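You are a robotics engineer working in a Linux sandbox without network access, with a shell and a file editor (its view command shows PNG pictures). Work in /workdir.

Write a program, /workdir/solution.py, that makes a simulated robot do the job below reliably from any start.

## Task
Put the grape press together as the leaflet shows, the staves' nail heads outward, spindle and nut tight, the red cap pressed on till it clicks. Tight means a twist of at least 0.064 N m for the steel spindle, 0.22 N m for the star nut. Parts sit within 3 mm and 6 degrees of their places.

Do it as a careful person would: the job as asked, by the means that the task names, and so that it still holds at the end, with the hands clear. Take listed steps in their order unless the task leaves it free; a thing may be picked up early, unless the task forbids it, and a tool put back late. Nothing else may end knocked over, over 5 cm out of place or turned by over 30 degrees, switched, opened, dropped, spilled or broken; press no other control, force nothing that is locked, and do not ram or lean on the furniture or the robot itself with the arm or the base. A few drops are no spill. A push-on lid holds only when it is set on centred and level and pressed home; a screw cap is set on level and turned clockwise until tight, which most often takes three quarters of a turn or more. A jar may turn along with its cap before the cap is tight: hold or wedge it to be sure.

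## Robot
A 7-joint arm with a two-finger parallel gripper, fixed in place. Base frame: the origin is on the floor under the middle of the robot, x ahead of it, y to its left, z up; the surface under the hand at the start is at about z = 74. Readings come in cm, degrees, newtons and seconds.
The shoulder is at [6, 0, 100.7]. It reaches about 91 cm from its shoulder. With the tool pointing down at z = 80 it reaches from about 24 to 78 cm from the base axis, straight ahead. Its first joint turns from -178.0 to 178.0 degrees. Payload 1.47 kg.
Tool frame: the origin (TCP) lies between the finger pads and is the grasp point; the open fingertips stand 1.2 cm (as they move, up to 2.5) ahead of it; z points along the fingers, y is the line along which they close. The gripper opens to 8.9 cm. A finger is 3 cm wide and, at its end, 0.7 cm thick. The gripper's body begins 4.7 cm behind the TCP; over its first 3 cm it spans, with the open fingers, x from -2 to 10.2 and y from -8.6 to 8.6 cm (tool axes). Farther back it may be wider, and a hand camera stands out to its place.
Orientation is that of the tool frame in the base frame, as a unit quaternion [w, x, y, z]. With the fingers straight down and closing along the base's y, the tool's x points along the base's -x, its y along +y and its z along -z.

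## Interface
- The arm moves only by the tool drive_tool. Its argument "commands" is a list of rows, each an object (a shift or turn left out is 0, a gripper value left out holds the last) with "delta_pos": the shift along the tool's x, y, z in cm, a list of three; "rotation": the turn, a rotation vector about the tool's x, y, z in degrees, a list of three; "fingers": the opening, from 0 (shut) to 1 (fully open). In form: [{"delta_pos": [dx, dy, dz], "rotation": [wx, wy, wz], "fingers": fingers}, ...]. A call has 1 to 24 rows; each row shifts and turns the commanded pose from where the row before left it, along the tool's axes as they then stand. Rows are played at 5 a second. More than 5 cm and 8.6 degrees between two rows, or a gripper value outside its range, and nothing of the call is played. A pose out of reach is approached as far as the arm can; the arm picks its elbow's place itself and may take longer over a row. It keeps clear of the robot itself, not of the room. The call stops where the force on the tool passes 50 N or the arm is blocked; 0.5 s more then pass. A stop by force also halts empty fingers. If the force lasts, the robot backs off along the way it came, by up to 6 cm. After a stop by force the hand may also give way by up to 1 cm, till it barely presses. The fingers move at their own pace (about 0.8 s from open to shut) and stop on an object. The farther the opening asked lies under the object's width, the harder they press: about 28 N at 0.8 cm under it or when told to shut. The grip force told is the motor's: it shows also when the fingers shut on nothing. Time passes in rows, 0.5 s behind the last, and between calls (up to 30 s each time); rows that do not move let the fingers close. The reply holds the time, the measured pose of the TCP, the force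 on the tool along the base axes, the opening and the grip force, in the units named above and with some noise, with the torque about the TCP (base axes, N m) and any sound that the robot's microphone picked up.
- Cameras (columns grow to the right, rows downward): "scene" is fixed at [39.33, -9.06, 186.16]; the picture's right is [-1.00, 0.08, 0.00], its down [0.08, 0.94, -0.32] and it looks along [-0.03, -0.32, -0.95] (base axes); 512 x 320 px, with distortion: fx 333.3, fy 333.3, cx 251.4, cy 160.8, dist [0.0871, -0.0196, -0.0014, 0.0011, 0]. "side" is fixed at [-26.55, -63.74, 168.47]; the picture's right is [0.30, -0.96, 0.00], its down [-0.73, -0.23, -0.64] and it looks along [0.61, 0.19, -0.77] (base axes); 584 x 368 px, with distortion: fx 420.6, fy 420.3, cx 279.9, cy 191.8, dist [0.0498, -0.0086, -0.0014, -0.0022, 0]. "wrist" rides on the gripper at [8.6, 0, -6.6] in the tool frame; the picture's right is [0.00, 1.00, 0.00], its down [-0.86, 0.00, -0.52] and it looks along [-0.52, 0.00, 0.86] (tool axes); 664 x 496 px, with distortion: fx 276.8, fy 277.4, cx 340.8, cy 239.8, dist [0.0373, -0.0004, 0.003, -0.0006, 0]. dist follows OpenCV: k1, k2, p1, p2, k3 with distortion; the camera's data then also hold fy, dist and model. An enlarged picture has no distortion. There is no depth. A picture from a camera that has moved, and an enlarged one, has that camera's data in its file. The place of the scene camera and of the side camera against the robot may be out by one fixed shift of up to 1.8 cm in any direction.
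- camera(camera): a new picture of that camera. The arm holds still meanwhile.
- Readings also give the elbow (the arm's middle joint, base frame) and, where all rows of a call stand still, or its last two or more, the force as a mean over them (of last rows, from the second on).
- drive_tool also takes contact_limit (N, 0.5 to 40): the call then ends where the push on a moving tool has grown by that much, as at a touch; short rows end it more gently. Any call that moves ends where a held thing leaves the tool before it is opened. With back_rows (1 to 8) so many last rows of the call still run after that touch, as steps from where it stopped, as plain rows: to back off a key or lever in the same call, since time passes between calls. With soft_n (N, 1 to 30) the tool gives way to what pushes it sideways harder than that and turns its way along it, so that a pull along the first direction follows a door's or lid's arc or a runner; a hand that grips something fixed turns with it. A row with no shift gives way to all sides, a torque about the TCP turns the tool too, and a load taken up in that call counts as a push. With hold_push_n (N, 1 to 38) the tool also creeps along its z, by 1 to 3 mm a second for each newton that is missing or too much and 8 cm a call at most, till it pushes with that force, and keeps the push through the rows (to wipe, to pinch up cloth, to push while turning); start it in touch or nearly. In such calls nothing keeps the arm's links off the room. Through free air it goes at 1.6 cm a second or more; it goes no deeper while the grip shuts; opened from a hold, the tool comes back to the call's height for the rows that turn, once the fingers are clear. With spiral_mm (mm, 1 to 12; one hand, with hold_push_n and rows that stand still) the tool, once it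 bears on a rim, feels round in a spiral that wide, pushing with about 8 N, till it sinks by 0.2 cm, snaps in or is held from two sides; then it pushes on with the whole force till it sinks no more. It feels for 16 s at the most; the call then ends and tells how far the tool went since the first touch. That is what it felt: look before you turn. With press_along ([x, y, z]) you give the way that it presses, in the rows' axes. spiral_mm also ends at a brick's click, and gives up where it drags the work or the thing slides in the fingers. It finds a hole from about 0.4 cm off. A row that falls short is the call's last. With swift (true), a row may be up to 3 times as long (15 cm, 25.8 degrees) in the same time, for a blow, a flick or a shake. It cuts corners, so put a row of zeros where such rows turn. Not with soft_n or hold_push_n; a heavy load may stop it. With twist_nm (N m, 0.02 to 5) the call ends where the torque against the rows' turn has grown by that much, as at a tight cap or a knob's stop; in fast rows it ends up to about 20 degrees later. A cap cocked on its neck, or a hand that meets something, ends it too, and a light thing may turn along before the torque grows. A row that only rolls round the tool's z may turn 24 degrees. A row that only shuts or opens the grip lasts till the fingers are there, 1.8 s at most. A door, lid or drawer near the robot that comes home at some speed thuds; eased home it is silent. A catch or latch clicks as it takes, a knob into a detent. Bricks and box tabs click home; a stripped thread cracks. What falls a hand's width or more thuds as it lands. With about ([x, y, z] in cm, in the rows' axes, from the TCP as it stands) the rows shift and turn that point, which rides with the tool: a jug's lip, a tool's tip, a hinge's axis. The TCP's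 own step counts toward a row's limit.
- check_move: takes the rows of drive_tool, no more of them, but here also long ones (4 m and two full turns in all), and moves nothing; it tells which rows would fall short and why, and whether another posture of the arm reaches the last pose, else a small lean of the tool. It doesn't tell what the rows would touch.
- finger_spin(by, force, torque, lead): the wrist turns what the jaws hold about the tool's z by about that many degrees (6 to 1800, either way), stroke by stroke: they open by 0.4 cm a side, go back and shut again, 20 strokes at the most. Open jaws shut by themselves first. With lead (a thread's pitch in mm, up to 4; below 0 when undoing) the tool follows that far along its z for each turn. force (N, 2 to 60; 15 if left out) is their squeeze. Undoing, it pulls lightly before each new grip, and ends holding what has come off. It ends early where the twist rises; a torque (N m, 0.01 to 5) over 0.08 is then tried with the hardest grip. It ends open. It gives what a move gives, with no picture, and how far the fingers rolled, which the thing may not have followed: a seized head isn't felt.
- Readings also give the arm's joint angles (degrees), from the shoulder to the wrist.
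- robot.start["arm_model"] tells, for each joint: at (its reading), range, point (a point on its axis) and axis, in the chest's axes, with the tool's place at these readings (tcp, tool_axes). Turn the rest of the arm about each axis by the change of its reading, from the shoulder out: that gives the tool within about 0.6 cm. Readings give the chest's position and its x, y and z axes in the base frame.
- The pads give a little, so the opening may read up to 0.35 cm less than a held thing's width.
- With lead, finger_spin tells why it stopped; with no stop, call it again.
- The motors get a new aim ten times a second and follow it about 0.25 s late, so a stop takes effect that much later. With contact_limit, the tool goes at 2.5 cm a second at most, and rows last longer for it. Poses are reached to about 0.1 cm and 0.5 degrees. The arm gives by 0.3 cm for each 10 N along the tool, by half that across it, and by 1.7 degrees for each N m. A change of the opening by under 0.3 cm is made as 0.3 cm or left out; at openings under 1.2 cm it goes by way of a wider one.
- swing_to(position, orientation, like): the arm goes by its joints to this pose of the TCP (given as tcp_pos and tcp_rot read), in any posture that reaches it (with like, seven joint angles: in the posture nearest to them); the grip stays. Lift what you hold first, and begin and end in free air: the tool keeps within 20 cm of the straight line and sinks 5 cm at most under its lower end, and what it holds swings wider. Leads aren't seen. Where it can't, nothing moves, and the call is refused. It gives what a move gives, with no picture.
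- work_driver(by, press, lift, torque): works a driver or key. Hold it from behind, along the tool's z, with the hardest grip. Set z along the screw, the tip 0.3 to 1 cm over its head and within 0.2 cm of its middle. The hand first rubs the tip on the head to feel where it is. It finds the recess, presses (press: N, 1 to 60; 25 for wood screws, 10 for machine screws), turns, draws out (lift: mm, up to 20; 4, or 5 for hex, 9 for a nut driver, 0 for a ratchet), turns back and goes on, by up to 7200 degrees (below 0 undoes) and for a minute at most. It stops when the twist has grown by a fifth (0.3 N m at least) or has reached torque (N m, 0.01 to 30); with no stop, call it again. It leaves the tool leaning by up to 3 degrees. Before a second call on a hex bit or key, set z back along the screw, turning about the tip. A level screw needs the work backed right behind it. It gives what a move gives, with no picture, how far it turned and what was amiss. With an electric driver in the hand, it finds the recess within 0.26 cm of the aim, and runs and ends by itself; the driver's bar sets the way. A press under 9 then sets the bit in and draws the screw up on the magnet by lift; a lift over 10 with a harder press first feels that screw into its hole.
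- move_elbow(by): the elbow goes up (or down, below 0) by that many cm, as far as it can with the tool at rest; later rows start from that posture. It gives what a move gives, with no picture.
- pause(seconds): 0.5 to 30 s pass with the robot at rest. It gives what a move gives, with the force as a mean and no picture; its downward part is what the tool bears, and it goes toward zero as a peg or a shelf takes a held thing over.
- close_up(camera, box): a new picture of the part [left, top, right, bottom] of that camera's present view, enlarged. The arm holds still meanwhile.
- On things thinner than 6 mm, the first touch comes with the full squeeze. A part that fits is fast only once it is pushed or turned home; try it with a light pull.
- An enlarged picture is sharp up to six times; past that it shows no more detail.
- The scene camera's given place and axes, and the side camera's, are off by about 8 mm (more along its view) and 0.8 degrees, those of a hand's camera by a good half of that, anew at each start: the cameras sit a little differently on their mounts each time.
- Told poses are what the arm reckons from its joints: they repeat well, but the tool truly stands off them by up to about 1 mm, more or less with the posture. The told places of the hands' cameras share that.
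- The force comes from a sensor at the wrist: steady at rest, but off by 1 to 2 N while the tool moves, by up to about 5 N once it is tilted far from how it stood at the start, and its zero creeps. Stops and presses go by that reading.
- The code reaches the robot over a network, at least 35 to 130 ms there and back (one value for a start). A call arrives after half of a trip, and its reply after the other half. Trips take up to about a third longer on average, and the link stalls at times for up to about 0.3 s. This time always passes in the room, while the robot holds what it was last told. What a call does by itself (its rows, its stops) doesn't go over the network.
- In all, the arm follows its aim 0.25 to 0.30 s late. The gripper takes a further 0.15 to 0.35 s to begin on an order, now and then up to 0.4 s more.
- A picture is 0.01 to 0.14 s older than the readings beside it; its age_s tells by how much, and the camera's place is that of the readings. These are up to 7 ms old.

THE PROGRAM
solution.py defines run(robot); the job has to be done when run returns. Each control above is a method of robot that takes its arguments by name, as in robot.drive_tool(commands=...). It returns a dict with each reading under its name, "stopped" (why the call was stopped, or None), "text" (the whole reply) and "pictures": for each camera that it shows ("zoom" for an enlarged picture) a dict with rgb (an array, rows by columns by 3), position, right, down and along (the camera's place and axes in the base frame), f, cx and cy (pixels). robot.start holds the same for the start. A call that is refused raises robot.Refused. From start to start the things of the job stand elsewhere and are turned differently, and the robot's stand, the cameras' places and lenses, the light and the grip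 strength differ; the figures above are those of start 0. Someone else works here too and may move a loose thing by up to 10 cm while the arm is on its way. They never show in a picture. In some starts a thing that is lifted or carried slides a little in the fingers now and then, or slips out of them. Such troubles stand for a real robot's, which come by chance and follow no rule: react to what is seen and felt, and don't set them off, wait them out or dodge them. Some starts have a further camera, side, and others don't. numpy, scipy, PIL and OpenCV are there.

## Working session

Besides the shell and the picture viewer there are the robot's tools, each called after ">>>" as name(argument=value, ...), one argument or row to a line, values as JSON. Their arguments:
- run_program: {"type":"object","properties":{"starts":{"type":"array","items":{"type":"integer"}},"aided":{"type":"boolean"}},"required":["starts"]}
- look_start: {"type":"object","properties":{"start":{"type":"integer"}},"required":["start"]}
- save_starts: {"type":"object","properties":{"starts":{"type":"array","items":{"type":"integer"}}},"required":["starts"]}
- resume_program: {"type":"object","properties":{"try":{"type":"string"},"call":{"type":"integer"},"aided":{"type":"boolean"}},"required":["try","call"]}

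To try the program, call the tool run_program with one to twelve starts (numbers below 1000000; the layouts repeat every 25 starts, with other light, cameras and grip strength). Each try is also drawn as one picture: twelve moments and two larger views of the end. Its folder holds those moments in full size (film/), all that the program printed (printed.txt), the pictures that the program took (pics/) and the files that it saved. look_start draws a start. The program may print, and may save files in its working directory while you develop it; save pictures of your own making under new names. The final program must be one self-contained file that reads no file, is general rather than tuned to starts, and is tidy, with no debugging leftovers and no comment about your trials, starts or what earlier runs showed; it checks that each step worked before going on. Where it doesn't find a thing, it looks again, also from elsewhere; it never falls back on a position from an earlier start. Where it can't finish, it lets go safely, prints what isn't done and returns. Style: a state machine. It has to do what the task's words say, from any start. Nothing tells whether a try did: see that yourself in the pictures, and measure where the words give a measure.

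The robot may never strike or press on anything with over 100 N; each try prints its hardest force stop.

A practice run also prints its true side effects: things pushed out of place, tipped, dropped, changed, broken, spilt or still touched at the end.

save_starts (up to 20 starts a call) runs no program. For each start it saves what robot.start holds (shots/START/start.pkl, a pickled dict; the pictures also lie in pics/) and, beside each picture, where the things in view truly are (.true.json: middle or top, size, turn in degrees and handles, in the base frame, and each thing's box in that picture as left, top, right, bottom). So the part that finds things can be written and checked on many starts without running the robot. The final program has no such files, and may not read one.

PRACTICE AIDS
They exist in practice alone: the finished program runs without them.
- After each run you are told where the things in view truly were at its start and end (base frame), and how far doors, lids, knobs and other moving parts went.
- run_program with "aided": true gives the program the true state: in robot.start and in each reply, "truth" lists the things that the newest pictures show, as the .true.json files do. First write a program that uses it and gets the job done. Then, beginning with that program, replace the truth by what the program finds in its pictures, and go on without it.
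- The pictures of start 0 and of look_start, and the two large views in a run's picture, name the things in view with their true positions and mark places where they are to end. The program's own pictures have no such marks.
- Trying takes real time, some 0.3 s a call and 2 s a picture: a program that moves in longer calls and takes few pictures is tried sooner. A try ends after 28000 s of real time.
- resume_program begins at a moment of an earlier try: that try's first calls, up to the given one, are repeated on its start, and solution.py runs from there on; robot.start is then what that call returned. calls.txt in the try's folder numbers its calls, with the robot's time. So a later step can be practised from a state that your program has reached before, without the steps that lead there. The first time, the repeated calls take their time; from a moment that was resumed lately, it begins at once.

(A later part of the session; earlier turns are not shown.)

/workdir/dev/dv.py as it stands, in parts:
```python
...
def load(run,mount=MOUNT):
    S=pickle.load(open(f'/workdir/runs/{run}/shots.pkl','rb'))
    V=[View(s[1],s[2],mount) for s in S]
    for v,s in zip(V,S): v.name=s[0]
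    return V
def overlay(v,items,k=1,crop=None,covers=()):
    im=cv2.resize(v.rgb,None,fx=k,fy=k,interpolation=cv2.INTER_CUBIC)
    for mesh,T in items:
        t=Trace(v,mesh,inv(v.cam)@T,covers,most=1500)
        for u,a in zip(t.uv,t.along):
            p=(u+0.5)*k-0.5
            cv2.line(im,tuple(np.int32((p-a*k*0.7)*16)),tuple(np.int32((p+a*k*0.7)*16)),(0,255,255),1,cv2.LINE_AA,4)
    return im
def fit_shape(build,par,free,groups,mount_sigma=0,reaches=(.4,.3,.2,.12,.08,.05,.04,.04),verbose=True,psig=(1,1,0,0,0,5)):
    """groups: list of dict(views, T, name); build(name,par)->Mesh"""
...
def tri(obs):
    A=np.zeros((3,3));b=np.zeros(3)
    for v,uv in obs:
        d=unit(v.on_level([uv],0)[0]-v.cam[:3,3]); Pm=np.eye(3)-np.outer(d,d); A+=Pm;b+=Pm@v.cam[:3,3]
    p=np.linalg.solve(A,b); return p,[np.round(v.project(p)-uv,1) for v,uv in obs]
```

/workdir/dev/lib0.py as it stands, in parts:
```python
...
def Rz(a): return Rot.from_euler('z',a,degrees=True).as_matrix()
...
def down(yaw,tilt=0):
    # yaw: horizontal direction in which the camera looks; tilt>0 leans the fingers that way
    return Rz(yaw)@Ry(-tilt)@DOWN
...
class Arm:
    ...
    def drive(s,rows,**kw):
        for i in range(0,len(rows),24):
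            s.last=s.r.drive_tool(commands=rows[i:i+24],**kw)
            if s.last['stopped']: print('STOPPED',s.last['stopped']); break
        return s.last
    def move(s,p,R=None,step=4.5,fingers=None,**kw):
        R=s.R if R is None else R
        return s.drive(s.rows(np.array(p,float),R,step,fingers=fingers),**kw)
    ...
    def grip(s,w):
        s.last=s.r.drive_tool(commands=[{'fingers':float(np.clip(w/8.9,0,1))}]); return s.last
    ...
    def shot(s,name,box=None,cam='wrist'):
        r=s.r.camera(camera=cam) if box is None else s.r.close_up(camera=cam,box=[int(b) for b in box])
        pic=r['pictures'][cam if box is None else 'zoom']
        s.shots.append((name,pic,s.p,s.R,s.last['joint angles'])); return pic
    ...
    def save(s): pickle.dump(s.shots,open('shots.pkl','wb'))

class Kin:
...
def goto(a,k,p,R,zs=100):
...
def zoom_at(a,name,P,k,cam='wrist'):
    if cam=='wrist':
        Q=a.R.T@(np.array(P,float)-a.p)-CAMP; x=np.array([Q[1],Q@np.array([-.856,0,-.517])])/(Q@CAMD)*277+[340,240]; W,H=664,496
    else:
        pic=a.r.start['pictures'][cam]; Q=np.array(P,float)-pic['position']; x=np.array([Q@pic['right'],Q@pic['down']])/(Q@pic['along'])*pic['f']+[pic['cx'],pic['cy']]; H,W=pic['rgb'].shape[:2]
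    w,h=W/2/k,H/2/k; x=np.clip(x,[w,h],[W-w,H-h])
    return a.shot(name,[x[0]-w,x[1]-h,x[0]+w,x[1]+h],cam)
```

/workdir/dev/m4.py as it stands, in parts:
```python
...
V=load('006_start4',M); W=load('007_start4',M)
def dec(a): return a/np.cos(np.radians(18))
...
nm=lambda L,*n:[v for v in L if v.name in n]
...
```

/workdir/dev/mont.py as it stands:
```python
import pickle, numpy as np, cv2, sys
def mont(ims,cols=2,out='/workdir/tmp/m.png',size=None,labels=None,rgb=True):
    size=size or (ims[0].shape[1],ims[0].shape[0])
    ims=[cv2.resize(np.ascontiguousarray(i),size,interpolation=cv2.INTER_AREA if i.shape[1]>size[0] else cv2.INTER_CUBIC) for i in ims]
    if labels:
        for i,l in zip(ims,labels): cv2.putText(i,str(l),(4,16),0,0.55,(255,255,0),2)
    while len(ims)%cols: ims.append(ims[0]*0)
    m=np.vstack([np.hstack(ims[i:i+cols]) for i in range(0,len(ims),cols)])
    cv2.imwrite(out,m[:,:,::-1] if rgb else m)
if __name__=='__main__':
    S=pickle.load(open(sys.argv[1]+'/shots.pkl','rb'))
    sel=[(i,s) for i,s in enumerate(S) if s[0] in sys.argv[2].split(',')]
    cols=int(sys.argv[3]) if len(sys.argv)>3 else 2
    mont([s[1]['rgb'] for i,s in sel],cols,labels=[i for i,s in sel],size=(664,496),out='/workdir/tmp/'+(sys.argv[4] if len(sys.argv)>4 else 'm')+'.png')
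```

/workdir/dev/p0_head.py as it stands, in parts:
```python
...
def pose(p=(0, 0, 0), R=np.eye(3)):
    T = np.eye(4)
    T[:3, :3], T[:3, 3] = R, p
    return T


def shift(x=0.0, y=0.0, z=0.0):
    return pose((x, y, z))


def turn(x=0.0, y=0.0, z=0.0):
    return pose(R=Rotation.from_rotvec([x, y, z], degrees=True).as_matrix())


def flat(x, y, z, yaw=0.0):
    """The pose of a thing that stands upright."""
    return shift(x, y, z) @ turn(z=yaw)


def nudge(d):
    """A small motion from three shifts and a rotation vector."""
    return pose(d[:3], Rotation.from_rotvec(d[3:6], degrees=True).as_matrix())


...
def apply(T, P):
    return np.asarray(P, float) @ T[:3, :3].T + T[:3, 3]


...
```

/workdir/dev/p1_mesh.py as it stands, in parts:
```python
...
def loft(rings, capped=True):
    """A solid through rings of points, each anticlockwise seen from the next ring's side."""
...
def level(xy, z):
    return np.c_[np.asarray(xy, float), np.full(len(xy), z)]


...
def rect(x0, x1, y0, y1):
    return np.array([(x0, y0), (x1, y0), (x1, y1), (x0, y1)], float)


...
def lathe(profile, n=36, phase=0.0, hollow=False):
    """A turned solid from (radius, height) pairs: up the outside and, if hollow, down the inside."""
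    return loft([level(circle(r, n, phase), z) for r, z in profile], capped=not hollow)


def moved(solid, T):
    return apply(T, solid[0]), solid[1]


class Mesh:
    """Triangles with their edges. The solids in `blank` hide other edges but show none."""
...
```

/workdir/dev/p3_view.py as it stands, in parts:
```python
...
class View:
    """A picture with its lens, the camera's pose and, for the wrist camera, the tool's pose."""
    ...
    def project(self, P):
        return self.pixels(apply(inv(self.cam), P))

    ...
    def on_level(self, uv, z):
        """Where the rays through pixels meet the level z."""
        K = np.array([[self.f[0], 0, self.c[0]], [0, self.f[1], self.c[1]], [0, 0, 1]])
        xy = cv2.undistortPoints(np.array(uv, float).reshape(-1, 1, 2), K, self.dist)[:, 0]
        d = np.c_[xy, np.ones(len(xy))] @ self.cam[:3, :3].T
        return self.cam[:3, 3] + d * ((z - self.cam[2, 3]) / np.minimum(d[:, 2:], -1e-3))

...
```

View /workdir/tmp/m.png

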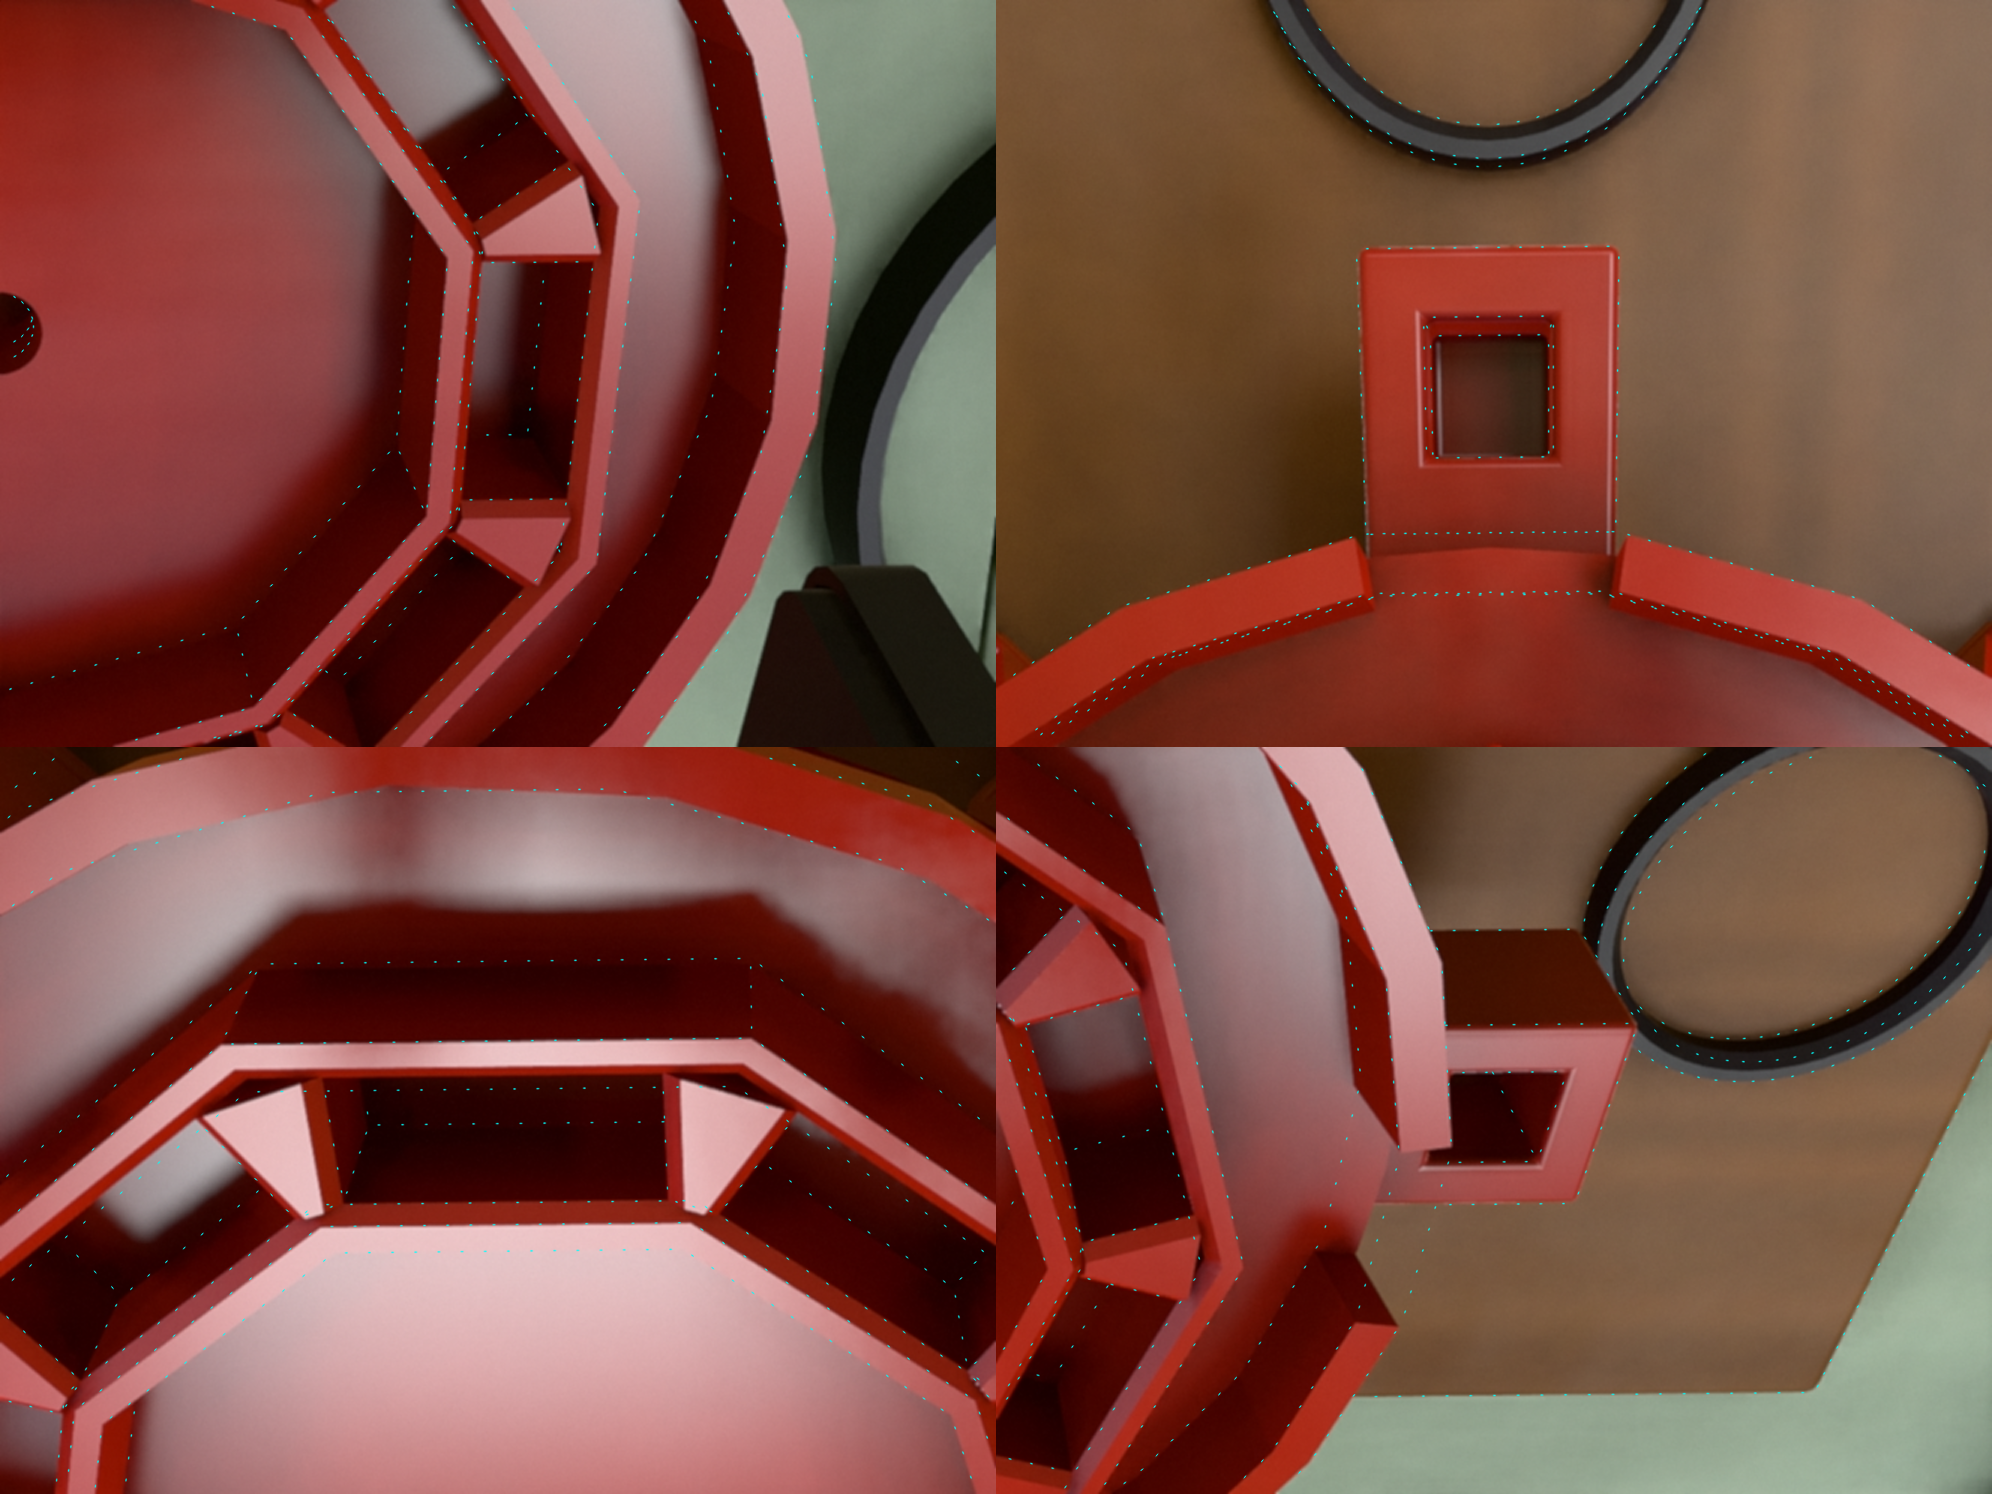

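```bash
cd /workdir/dev; cat > m6.py <<'EOF'
from m4 import *
M=np.load('../tmp/M4c.npy')
for v in V+W: v.cam=v.tool@M
def side_prism(yz,x0,x1):
    yz=np.array(yz,float); return loft([np.c_[np.full(len(yz),x),yz] for x in (x0,x1)])
def stave(g):
    def ring(z,x,y0,y1): return level(rect(-x,x,y0,y1),z)
    return loft([ring(0,g.w,-g.t,g.t),ring(g.sh,g.w,-g.t,g.t),ring(g.sh+g.sh2,g.w,g.yo,g.t),ring(g.h-g.ch,g.w,g.yo,g.t),ring(g.h,g.w-g.cx,g.yo+g.cy0,g.t-g.cy1)])
def build2(n,p):
    g=type('P',(),p)
    if n=='pan':
        S=[lathe([(dec(g.a4),6.9),(dec(g.a4),g.tz-g.ch),(dec(g.a1),g.tz),(dec(g.a0),g.tz),(dec(g.a0),6.9)],10,0,True),
           lathe([(dec(g.a3),6.9),(dec(g.a3),g.tz),(dec(g.a2),g.tz),(dec(g.a5),g.tz-g.ch),(dec(g.a5),6.9)],10,0,True),
           lathe([(5.3,g.fz-1),(5.3,g.fz),(g.hole,g.fz),(g.hole,g.fz-1)],24,7.5,True),
           lathe([(9.19,6.3),(9.19,8.18),(8.665,8.18),(8.665,6.3)],24,7.5,True)]
        tr=lambda y0,y1: np.array([(g.w0,-y0),(g.w1,-y1),(g.w1,y1),(g.w0,y0)])
        for k in range(10): S.append(moved(loft([level(tr(g.wy0,g.wy1),6.9),level(tr(g.wy0,g.wy1),g.wz-g.ch),level(tr(g.wy0-g.wc,g.wy1-g.wc),g.wz)]),turn(z=36*k)))
        return Mesh(S,[lathe([(8.7,6.4),(8.7,7),(5.2,7),(5.2,6.4)],24,7.5,True)])
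    if n=='stave': return Mesh([stave(g)],[box(-3,3,-3,3,0,1.2)])
    if n=='rack':
        return Mesh([box(g.x0,g.x1,g.y0,g.y1,0,g.z),moved(box(-g.hs,g.hs,-g.hs,g.hs,1.9,g.z+.002),shift(g.hx,g.hy))]+[moved(stave(g),shift(x,y,.8)) for x in(-2.5,2.5) for y in (-10,-5,0,5,10)])
    if n=='spout':
        return Mesh([box(g.x0,g.x1,-g.y,g.y,g.z0,g.z1),box(g.x0,g.x1,g.yi,g.y,g.z1-.01,g.z2),box(g.x0,g.x1,-g.y,-g.yi,g.z1-.01,g.z2),box(-g.p,g.p,-g.p,g.p,0,g.z0+.01)])
if __name__=='__main__':
    pp=dict(a0=4.78,a1=5.04,a4=5.19,a5=6.33,a2=6.48,a3=6.74,tz=8.6,ch=.2,fz=7,hole=.5,w0=5.42,w1=6.62,wy0=.24,wy1=.65,wc=.15,wz=8.6)
    GG=[dict(name='pan',T=flat(57.91,11.39,74,-93.69),views=[v],sig=(.03,.03,.02,.05,.05,.05)) for v in nm(V,'pan')+nm(W,'pand')]
    pp,Ts,m=fit_shape(build2,pp,list(pp),GG,reaches=(.06,.05,.04,.03),verbose=False); print({k:round(float(v),3) for k,v in pp.items()})
    ims=[overlay(GG[i]['views'][0],[(build2('pan',pp),Ts[i])],k=1) for i in (5,9)]
    pr=dict(w=1.4,t=.52,sh=7.2,sh2=.02,yo=-.25,h=8.8,ch=.3,cx=.1,cy0=.2,cy1=.02,x0=-5,x1=5,y0=-17,y1=12.5,z=2,hs=.65,hx=-1.5,hy=-15)
    T=flat(57.27,40.35,74,-80); print(apply(inv(T),[42.314,39.219,76.03]), apply(inv(T),V[15].on_level([(1150-664,337),(987-664,424)],76)),apply(inv(T),V[13].on_level([(398,465)],76)))
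    pr['hx'],pr['hy']=apply(inv(T),[42.314,39.219,76.03])[:2]; c=apply(inv(T),V[15].on_level([(1150-664,337),(987-664,424)],76)); pr['x1'],pr['x0']=c[:,0]; pr['y0']=c[:,1].mean()
    g=dict(name='rack',T=T,views=nm(V,'rack','rack_full')+nm(W,'stave','rack_full'))
    pr,Ts,m=fit_shape(build2,pr,['y1','x0','x1','y0'],[g],reaches=(1,.5,.3,.2),verbose=False);g['T']=Ts[0]
    g['views']=nm(V,'rack')+nm(W,'stave')
    pr,Ts,m=fit_shape(build2,pr,list(pr),[g],reaches=(.3,.2,.1,.06,.05,.04,.03))
    ims+=[overlay(v,[(build2('rack',pr),Ts[0])],k=1) for v in (W[19],W[25],W[23],V[19])]
    mont(ims,3)
    for nme,o in dict(a=[(20,1176-664,871-496),(22,177,1279-992),(21,1722-1328,922-496),(23,1135-664,1241-992)],b=[(20,1174-664,782-496),(22,217,1203-992),(21,1620-1328,947-496),(23,1021-664,1228-992)],c=[(20,939-664,750-496),(21,1565-1328,711-496),(22,437,1218-992),(23,981-664,1287-992)]).items():
        for sel in ([0,2],[1,3]): print(nme,tri([(V[o[i][0]],o[i][1:]) for i in sel]))
EOF
time python3 m6.py
```

```text
{'a0': 4.771, 'a1': 5.043, 'a4': 5.19, 'a5': 6.369, 'a2': 6.516, 'a3': 6.736, 'tz': 8.606, 'ch': 0.16, 'fz': 7.013, 'hole': 0.529, 'w0': 5.397, 'w1': 6.565, 'wy0': 0.244, 'wy1': 0.623, 'wc': 0.156, 'wz': 8.607}
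[ -1.483 -14.925   2.03 ] [[  5.551 -16.763   2.   ]
 [ -5.287 -16.875   2.   ]] [[-20.566  -5.404   2.   ]]
inl 0.8567904817179338 med 0.3654019139567891
{'w': (1.385, 0.004), 't': (0.542, 0.002), 'sh': (7.173, 0.016), 'sh2': (0.01, 0.024), 'yo': (-0.255, 0.004), 'h': (8.796, 0.006), 'ch': (0.308, 0.011), 'cx': (0.181, 0.008), 'cy0': (0.25, 0.006), 'cy1': (-0.01, 0.006), 'x0': (-5.497, 0.006), 'x1': (5.467, 0.005), 'y0': (-16.953, 0.006), 'y1': (12.071, 0.145), 'z': (2.056, 0.006), 'hs': (0.693, 0.008), 'hx': (-1.508, 0.012), 'hy': (-14.97, 0.012)}
[57.284 40.458 74.   ] -79.41 0.0
a (array([57.985, 26.258, 80.496]), [array([-19.2,  -7.6]), array([-1.3, 20.4])])
a (array([57.32 , 28.41 , 78.782]), [array([-10.7, -28.2]), array([-18.7,  24.7])])
b (array([57.633, 29.137, 73.957]), [array([14.9,  7.4]), array([  2.7, -16.5])])
b (array([58.369, 26.829, 76.235]), [array([ 8.3, 28.2]), array([ 20.1, -23. ])])
c (array([63.055, 25.602, 73.741]), [array([-11.1,   4.8]), array([-11.7,  -3.6])])
c (array([62.736, 25.764, 75.405]), [array([ 45. , -16.3]), array([44.7,  7. ])])
real	0m7.043s
user	0m8.870s
sys	0m0.663s
```

View /workdir/tmp/m.png

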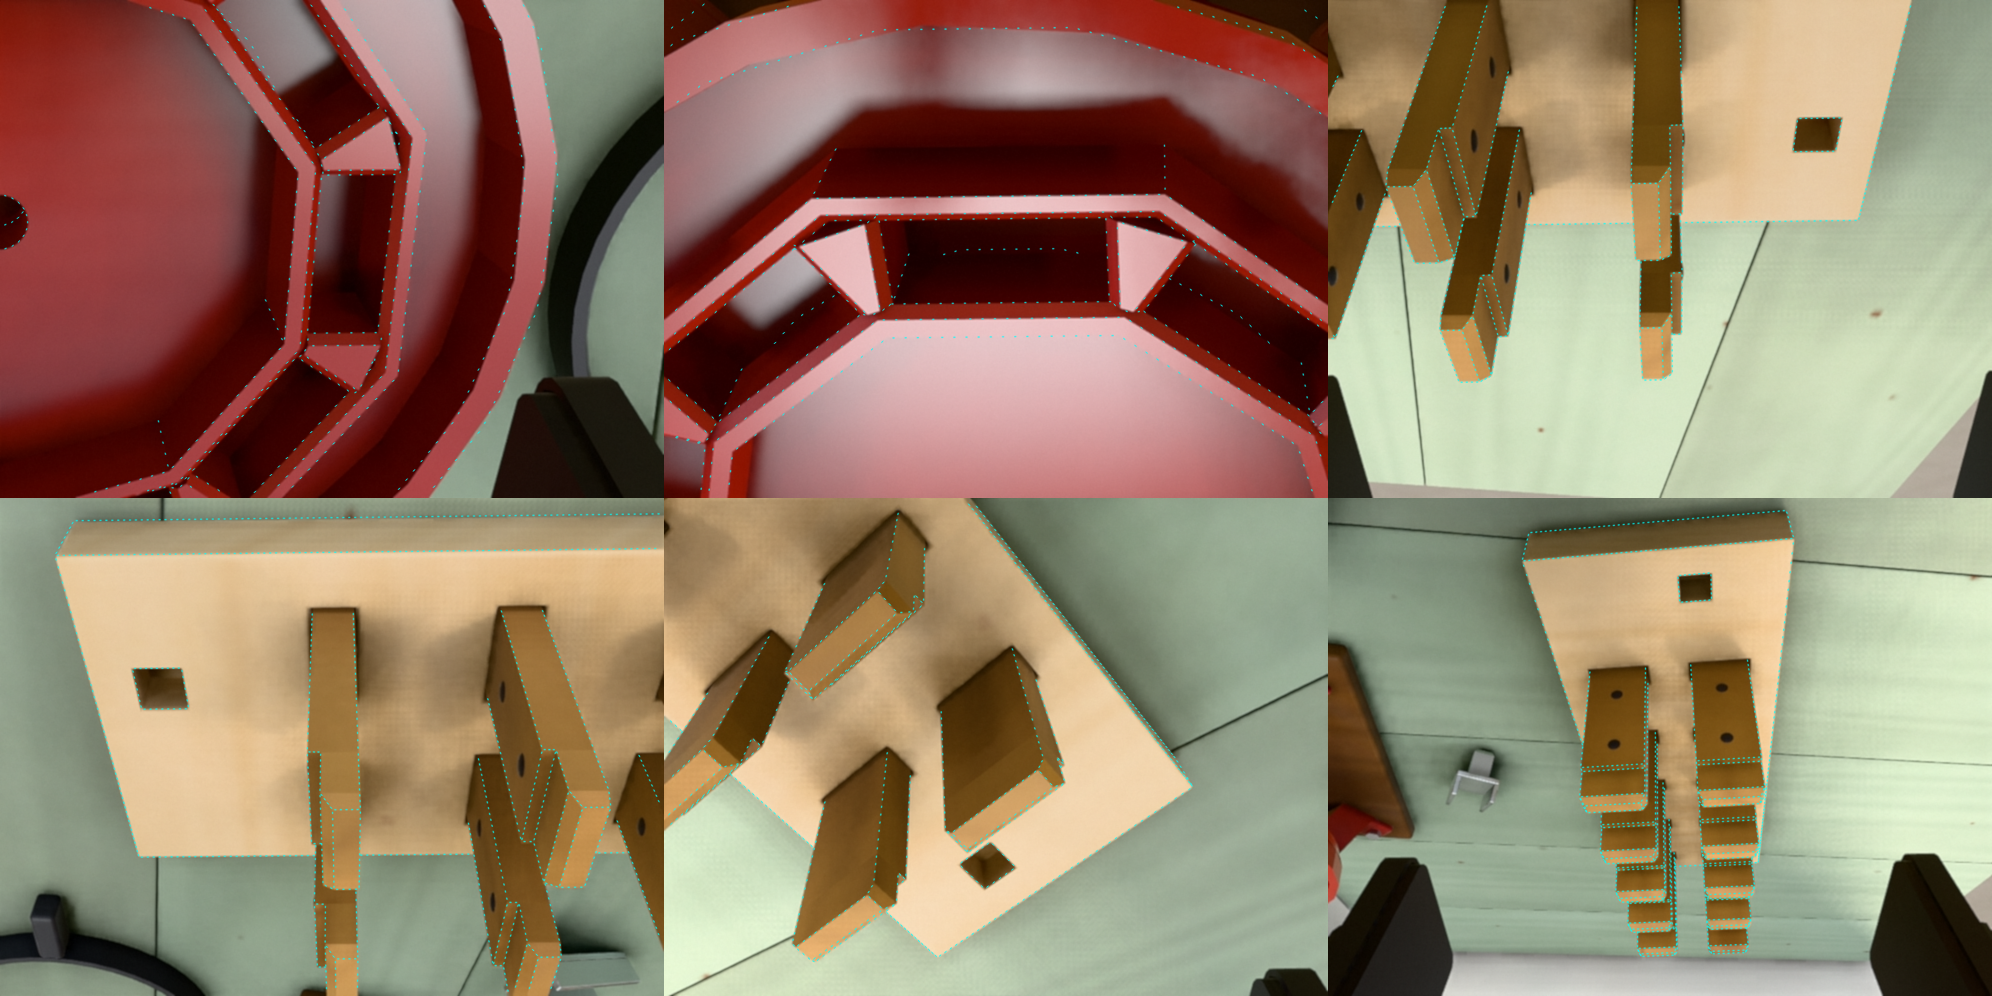

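```bash
cd /workdir/dev; cat > m7.py <<'EOF'
from m6 import *
from scipy.optimize import least_squares
# model corners picked in the pictures: (view, u, v, xsel, ysel, zsel)
obs=[(21,1620-1328,947-496,0,1,2),(21,1722-1328,922-496,0,-1,2),(21,1562-1328,710-496,1,1,2),(21,1667-1328,683-496,1,-1,2),
     (23,1015-664,1228-992,0,-1,2),(23,1138-664,1242-992,0,1,2),(23,1141-664,1178-992,0,1,0),(23,1019-664,1162-992,0,-1,0),(23,977-664,1286-992,1,-1,2),(23,1078-664,1297-992,1,1,2),
     (22,215,1200-992,0,1,2),(22,177,1282-992,0,-1,2),(22,438,1214-992,1,1,2),(22,393,1287-992,1,-1,2)]
best=None
for sgn in (1,-1):
 for s23 in (1,-1):
  for s22 in (1,-1):
    def f(x):
        T=flat(58,27,74,-20)@nudge(x)
        return np.concatenate([V[v].project(apply(T,[[-.6,x[6]][a],b*x[7]*{21:sgn,23:s23,22:s22}[v],[1.5,0,x[8]][c]]))-(u,w) for v,u,w,a,b,c in obs])
    r=least_squares(f,[0,0,0,0,15,0,5,1.2,3],loss='soft_l1')
    if best is None or r.cost<best.cost: best=r
print(best.x,best.fun.round(0))
T=flat(58,27,74,-20)@nudge(best.x)
ps=dict(x0=-.6,x1=best.x[6],y=abs(best.x[7]),yi=abs(best.x[7])-.25,z0=1.5,z1=1.75,z2=best.x[8],p=.55)
g=dict(name='spout',T=T,views=nm(V,'spout'),sig=(1,1,1,5,5,5))
ps,Ts,m=fit_shape(build2,ps,list(ps),[g],reaches=(.3,.2,.15,.1,.06,.05,.04,.03))
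print(Ts[0]); print(apply(Ts[0],build2('spout',ps).V)[:,2].round(2))
mont([overlay(v,[(build2('spout',ps),Ts[0])],k=2)[250:750,330:1100] for v in g['views']],2)
EOF
time python3 m7.py
```

```text
[-0.902  0.544  0.639  0.71  22.775 -0.462  4.998  1.246  2.877] [-6.  3.  2. -0. -5.  1. -4. -0.  0.  0. -2. -0. -2. -1.  1.  1. -1. -0. -1. -0.  5.  0. -0. -1.  1.  0. -3.  0.]
inl 0.7132791327913279 med 0.5571832398401597
{'x0': (-0.566, 0.02), 'x1': (5.025, 0.021), 'y': (1.255, 0.003), 'yi': (1.004, 0.004), 'z0': (1.507, 0.02), 'z1': (1.808, 0.02), 'z2': (2.979, 0.02), 'p': (0.511, 0.009)}
[57.32  27.852 74.552] -20.63 22.29
[[ 0.867  0.356  0.348 57.32 ]
 [-0.323  0.934 -0.151 27.852]
 [-0.379  0.019  0.925 74.552]
 [ 0.     0.     0.     1.   ]]
[76.14 74.02 74.07 76.19 76.42 74.3  74.35 76.46 75.1  75.38 76.45 74.33 74.34 76.45 77.54 75.42 75.43 77.55 75.39 76.49 76.41 74.29 74.29 76.41 77.5  75.38 75.39 77.5  75.35 76.44 74.74 74.35 74.37
 74.76 76.14 75.75 75.77 76.16 74.55 75.96]
real	0m3.181s
user	0m2.715s
sys	0m0.610s
```

View /workdir/tmp/m.png

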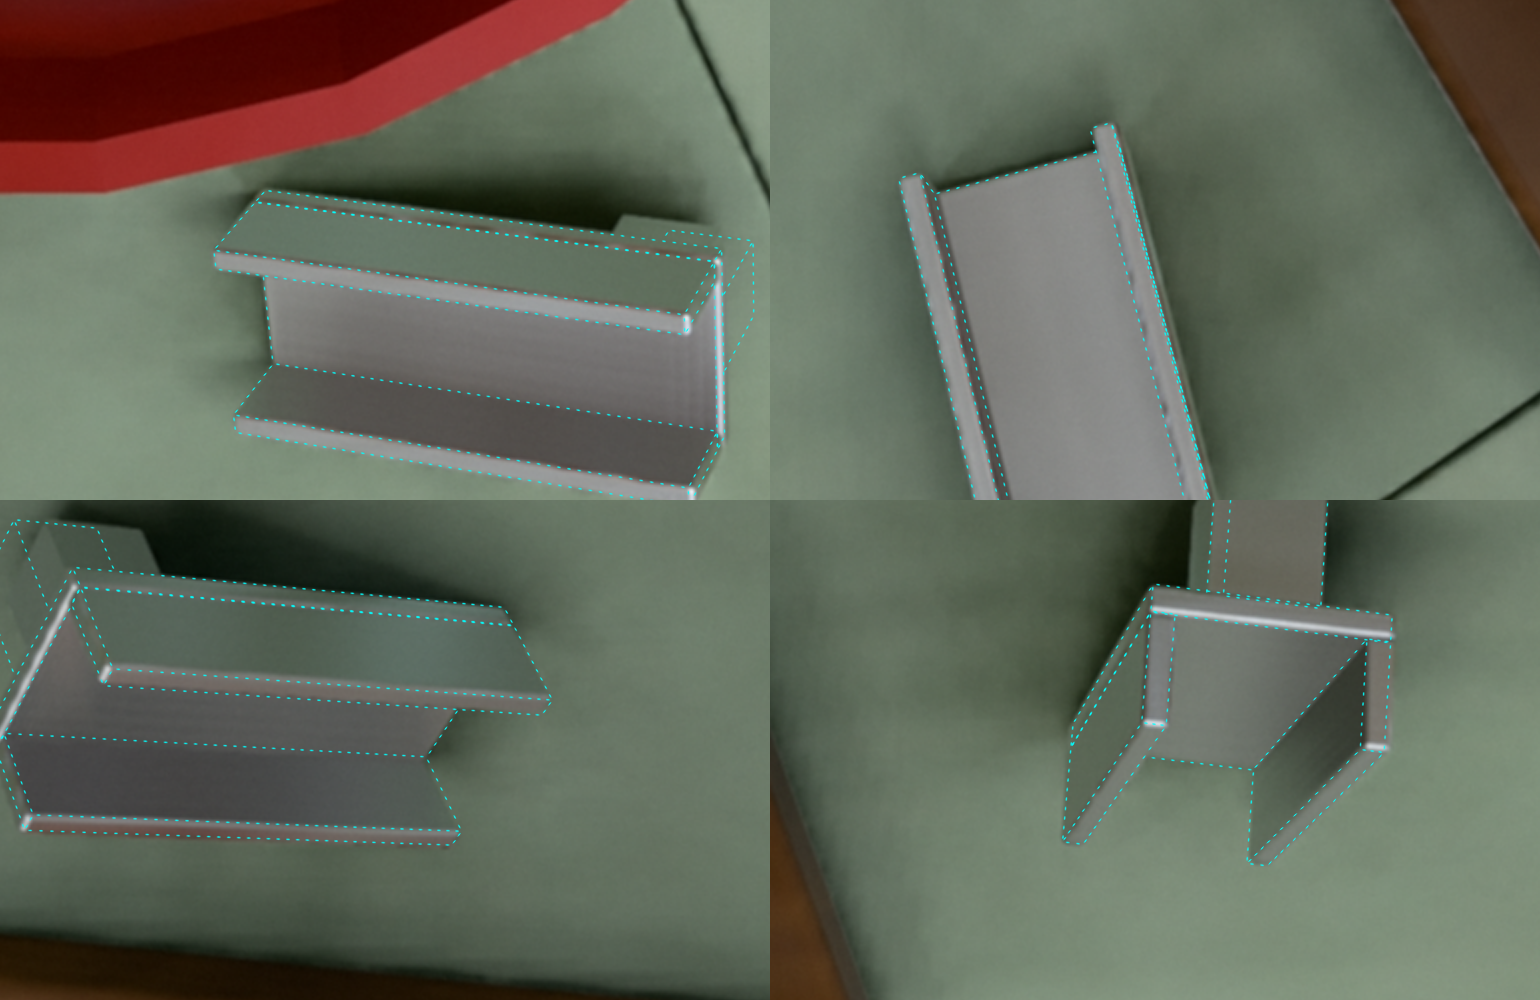

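```bash
cd /workdir/dev; cat > m8.py <<'EOF'
from m6 import *
T=np.array([[ 0.867,0.356,0.348,57.32 ],[-0.323,0.934,-0.151,27.852],[-0.379,0.019,0.925,74.552],[0,0,0,1]]); T[:3,:3]=Rotation.from_matrix(T[:3,:3]).as_matrix()
T=T@shift(-.566,0,1.507)
def b3(n,p):
    g=type('P',(),p)
    sq=lambda r,z: level(rect(-r,r,-r,r),z)
    return Mesh([box(0,g.x1,-g.y,g.y,0,g.z1),box(0,g.x1,g.yi,g.y,g.z1-.01,g.z2),box(0,g.x1,-g.y,-g.yi,g.z1-.01,g.z2),moved(loft([sq(g.p-g.c,-g.l),sq(g.p,-g.l+g.cz),sq(g.p,0.05)]),shift(g.px)@turn(y=g.a*10))])
for px,a,l in ((1.1,0,1.8),(1.0,-.5,1.8),(1.2,.3,1.7)):
    ps=dict(x1=5.6,y=1.255,yi=1.004,z1=.3,z2=1.48,p=.6,c=.15,l=l,cz=.2,px=px,a=a)
    g=dict(name='spout',T=T,views=nm(V,'spout'),sig=(1,1,1,5,5,5))
    ps,Ts,m=fit_shape(b3,ps,list(ps),[g],reaches=(.2,.15,.1,.06,.05,.04,.03))
    print(Ts[0]); print(np.sort(apply(Ts[0],b3('spout',ps).V)[:,2].round(2))[:8])
mont([overlay(v,[(b3('spout',ps),Ts[0])],k=2)[150:750,250:1100] for v in g['views']],2,size=(680,480))
EOF
time python3 m8.py
```

```text
inl 0.7233460907599781 med 0.534761194872039
{'x1': (5.588, 0.011), 'y': (1.251, 0.003), 'yi': (1.011, 0.004), 'z1': (0.292, 0.011), 'z2': (1.459, 0.011), 'p': (0.611, 0.007), 'c': (0.219, 0.044), 'l': (1.737, 0.035), 'cz': (0.24, 0.033), 'px': (1.019, 0.04), 'a': (-0.058, 0.167)}
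[57.355 27.799 76.156] -20.53 22.19
[[ 0.868  0.352  0.35  57.355]
 [-0.323  0.936 -0.141 27.799]
 [-0.378  0.009  0.926 76.156]
 [ 0.     0.     0.     1.   ]]
[74.01 74.02 74.03 74.06 74.15 74.16 74.16 74.3 ]
inl 0.7236482796286182 med 0.5278946196937093
{'x1': (5.589, 0.011), 'y': (1.251, 0.003), 'yi': (1.011, 0.004), 'z1': (0.292, 0.011), 'z2': (1.46, 0.011), 'p': (0.611, 0.007), 'c': (0.194, 0.046), 'l': (1.72, 0.036), 'cz': (0.238, 0.036), 'px': (0.964, 0.035), 'a': (-0.309, 0.156)}
[57.355 27.798 76.157] -20.52 22.22
[[ 0.868  0.352  0.351 57.355]
 [-0.323  0.936 -0.142 27.798]
 [-0.378  0.01   0.926 76.157]
 [ 0.     0.     0.     1.   ]]
[74.03 74.03 74.03 74.06 74.17 74.19 74.2  74.29]
inl 0.7112445414847162 med 0.5168065704089908
{'x1': (5.588, 0.011), 'y': (1.253, 0.003), 'yi': (1.01, 0.004), 'z1': (0.291, 0.011), 'z2': (1.458, 0.011), 'p': (0.612, 0.008), 'c': (0.212, 0.065), 'l': (1.754, 0.037), 'cz': (0.219, 0.035), 'px': (1.102, 0.045), 'a': (0.251, 0.182)}
[57.357 27.803 76.157] -20.58 22.18
[[ 0.868  0.354  0.349 57.357]
 [-0.324  0.935 -0.143 27.803]
 [-0.377  0.011  0.926 76.157]
 [ 0.     0.     0.     1.   ]]
[73.98 73.99 74.03 74.06 74.08 74.1  74.15 74.29]
real	0m2.398s
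user	0m1.788s
sys	0m0.684s
```

View /workdir/tmp/m.png

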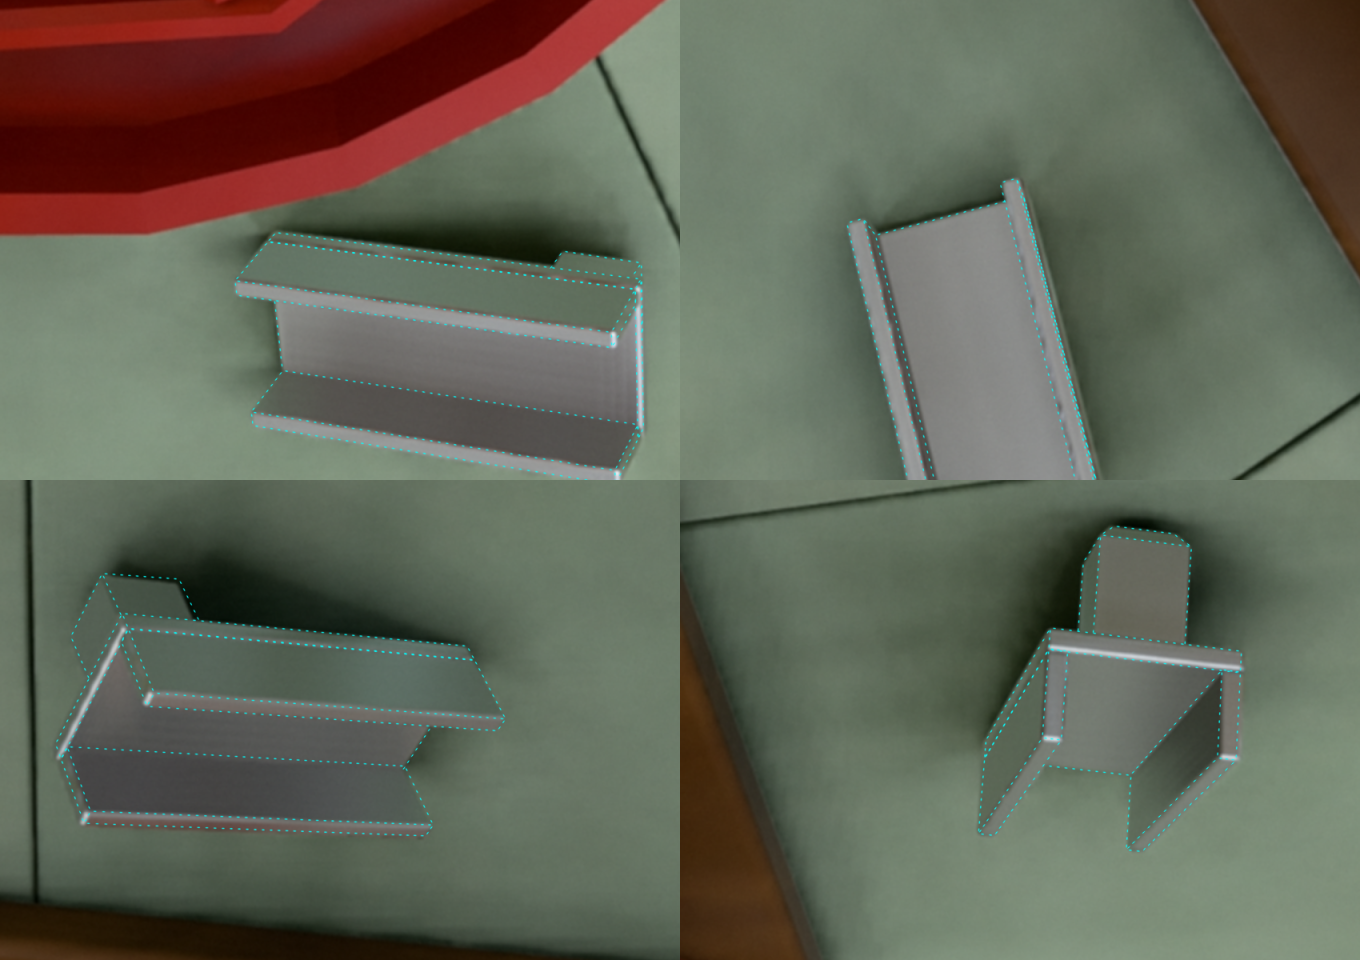

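```bash
cd /workdir/dev; cat > m9.py <<'EOF'
from dv import *
from lib0 import quat_R
S=pickle.load(open('/workdir/runs/007_start4/shots.pkl','rb'))
def body():
    rr=lambda x,y,c,z: level([(x,-y+c),(x,y-c),(x-c,y),(-x+c,y),(-x,y-c),(-x,-y+c),(-x+c,-y),(x-c,-y)],z)
    return Mesh([loft([rr(3.3,3.9,1,-14.5),rr(3.0,4.7,.7,-10),rr(2.0,5,.4,-4.7)]),box(-5.3,-3,-1.5,1.5,-13,-7.7),lathe([(3.7,-18),(3.7,-15)],24),
      moved(box(-1.3,1.3,-1.3,1.3,-2.3,-.1),MOUNT)]+[box(-1.5,1.5,a,a+.7,-3,1.2) for a in(4.44,-5.14)])
ims=[]
for i in (36,42,27,45):
    v=View(S[i][1]); T=pose(S[i][2],S[i][3])
    ims.append(overlay(v,[(body(),T)],k=1.6))
mont(ims,2)
EOF
time python3 m9.py
```

```text
real	0m1.135s
user	0m0.880s
sys	0m0.187s
```

View /workdir/tmp/m.png

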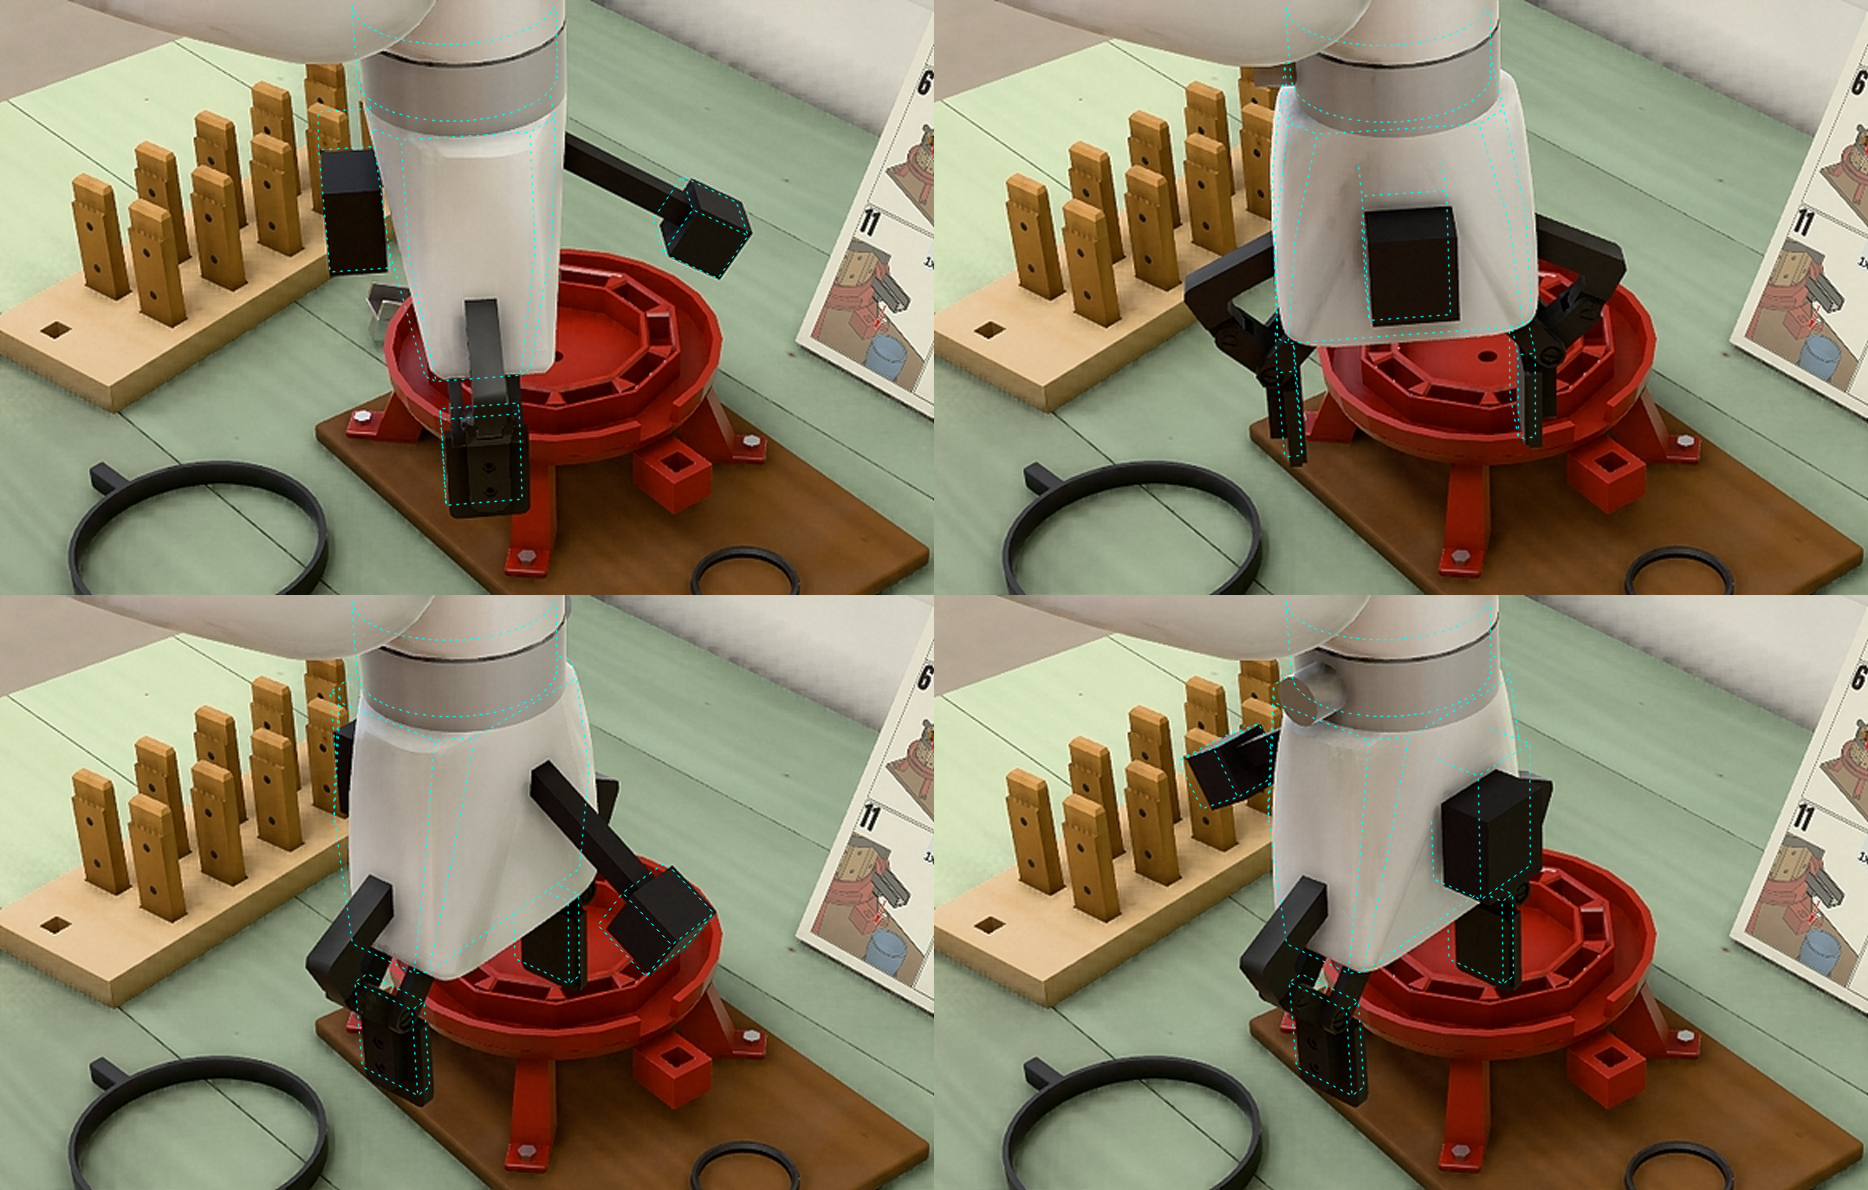

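```bash
cd /workdir/dev; cat > e1.py <<'EOF'
def run(robot):
    a=Arm(robot); k=Kin(robot.start)
    C=np.array([57.91,11.39,0]); P=lambda x,y,z: C+Rz(-93.69)@np.array([x,y,0])+[0,0,z]
    def show(n): print(n,a.last['tcp_pos'],a.last['ft_force'],a.last['moment'],a.last['gripper_width'],a.last['grip_force'],a.last['stopped'])
    # spindle
    goto(a,k,[43.226,-27.526,96],down(90)); a.grip(2.5)
    a.move([43.226,-27.526,88],step=2); a.grip(0); show('grip')
    a.move([43.226,-27.526,96],step=1); a.drive([{},{},{}]); show('lifted'); print(a.last['text'])
    zoom_at(a,'spin',a.p+[0,0,-8],3,'side');zoom_at(a,'spin',a.p+[0,0,-12],6,'side'); a.shot('w'); zoom_at(a,'w',a.p+[0,0,-12],6)
    a.move([43.226,-27.526,88.05],step=.5,contact_limit=10); show('back'); a.grip(2.5); a.move([43.226,-27.526,100])
    # rack: push along its length with shut fingers
    a.grip(0)
    Q=lambda x,y,z: np.array([57.284,40.458,0])+Rz(-79.41)@np.array([x,y,0])+[0,0,z]
    goto(a,k,Q(0,-19,90),down(100)); a.move(Q(0,-19,77.5))
    for i in range(3):
        a.move(Q(0,-17+i,77.5),step=.4,contact_limit=25); show('rack')
    a.move(Q(0,-19,77.5)); a.move(Q(0,-19,100))
    goto(a,k,P(0,0,95),down(90)); a.move(P(0,0,84))
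    for i in range(5):
        a.move(P(0,4+2*i,84),step=.4,contact_limit=30); show('pan')
        if a.last['stopped']: break
    a.move(a.p-(P(0,2,0)-P(0,0,0))); a.move(a.p+[0,0,15])
    a.save()
EOF
cat lib0.py e1.py > ../solution.py
```

```text
(no output)
```

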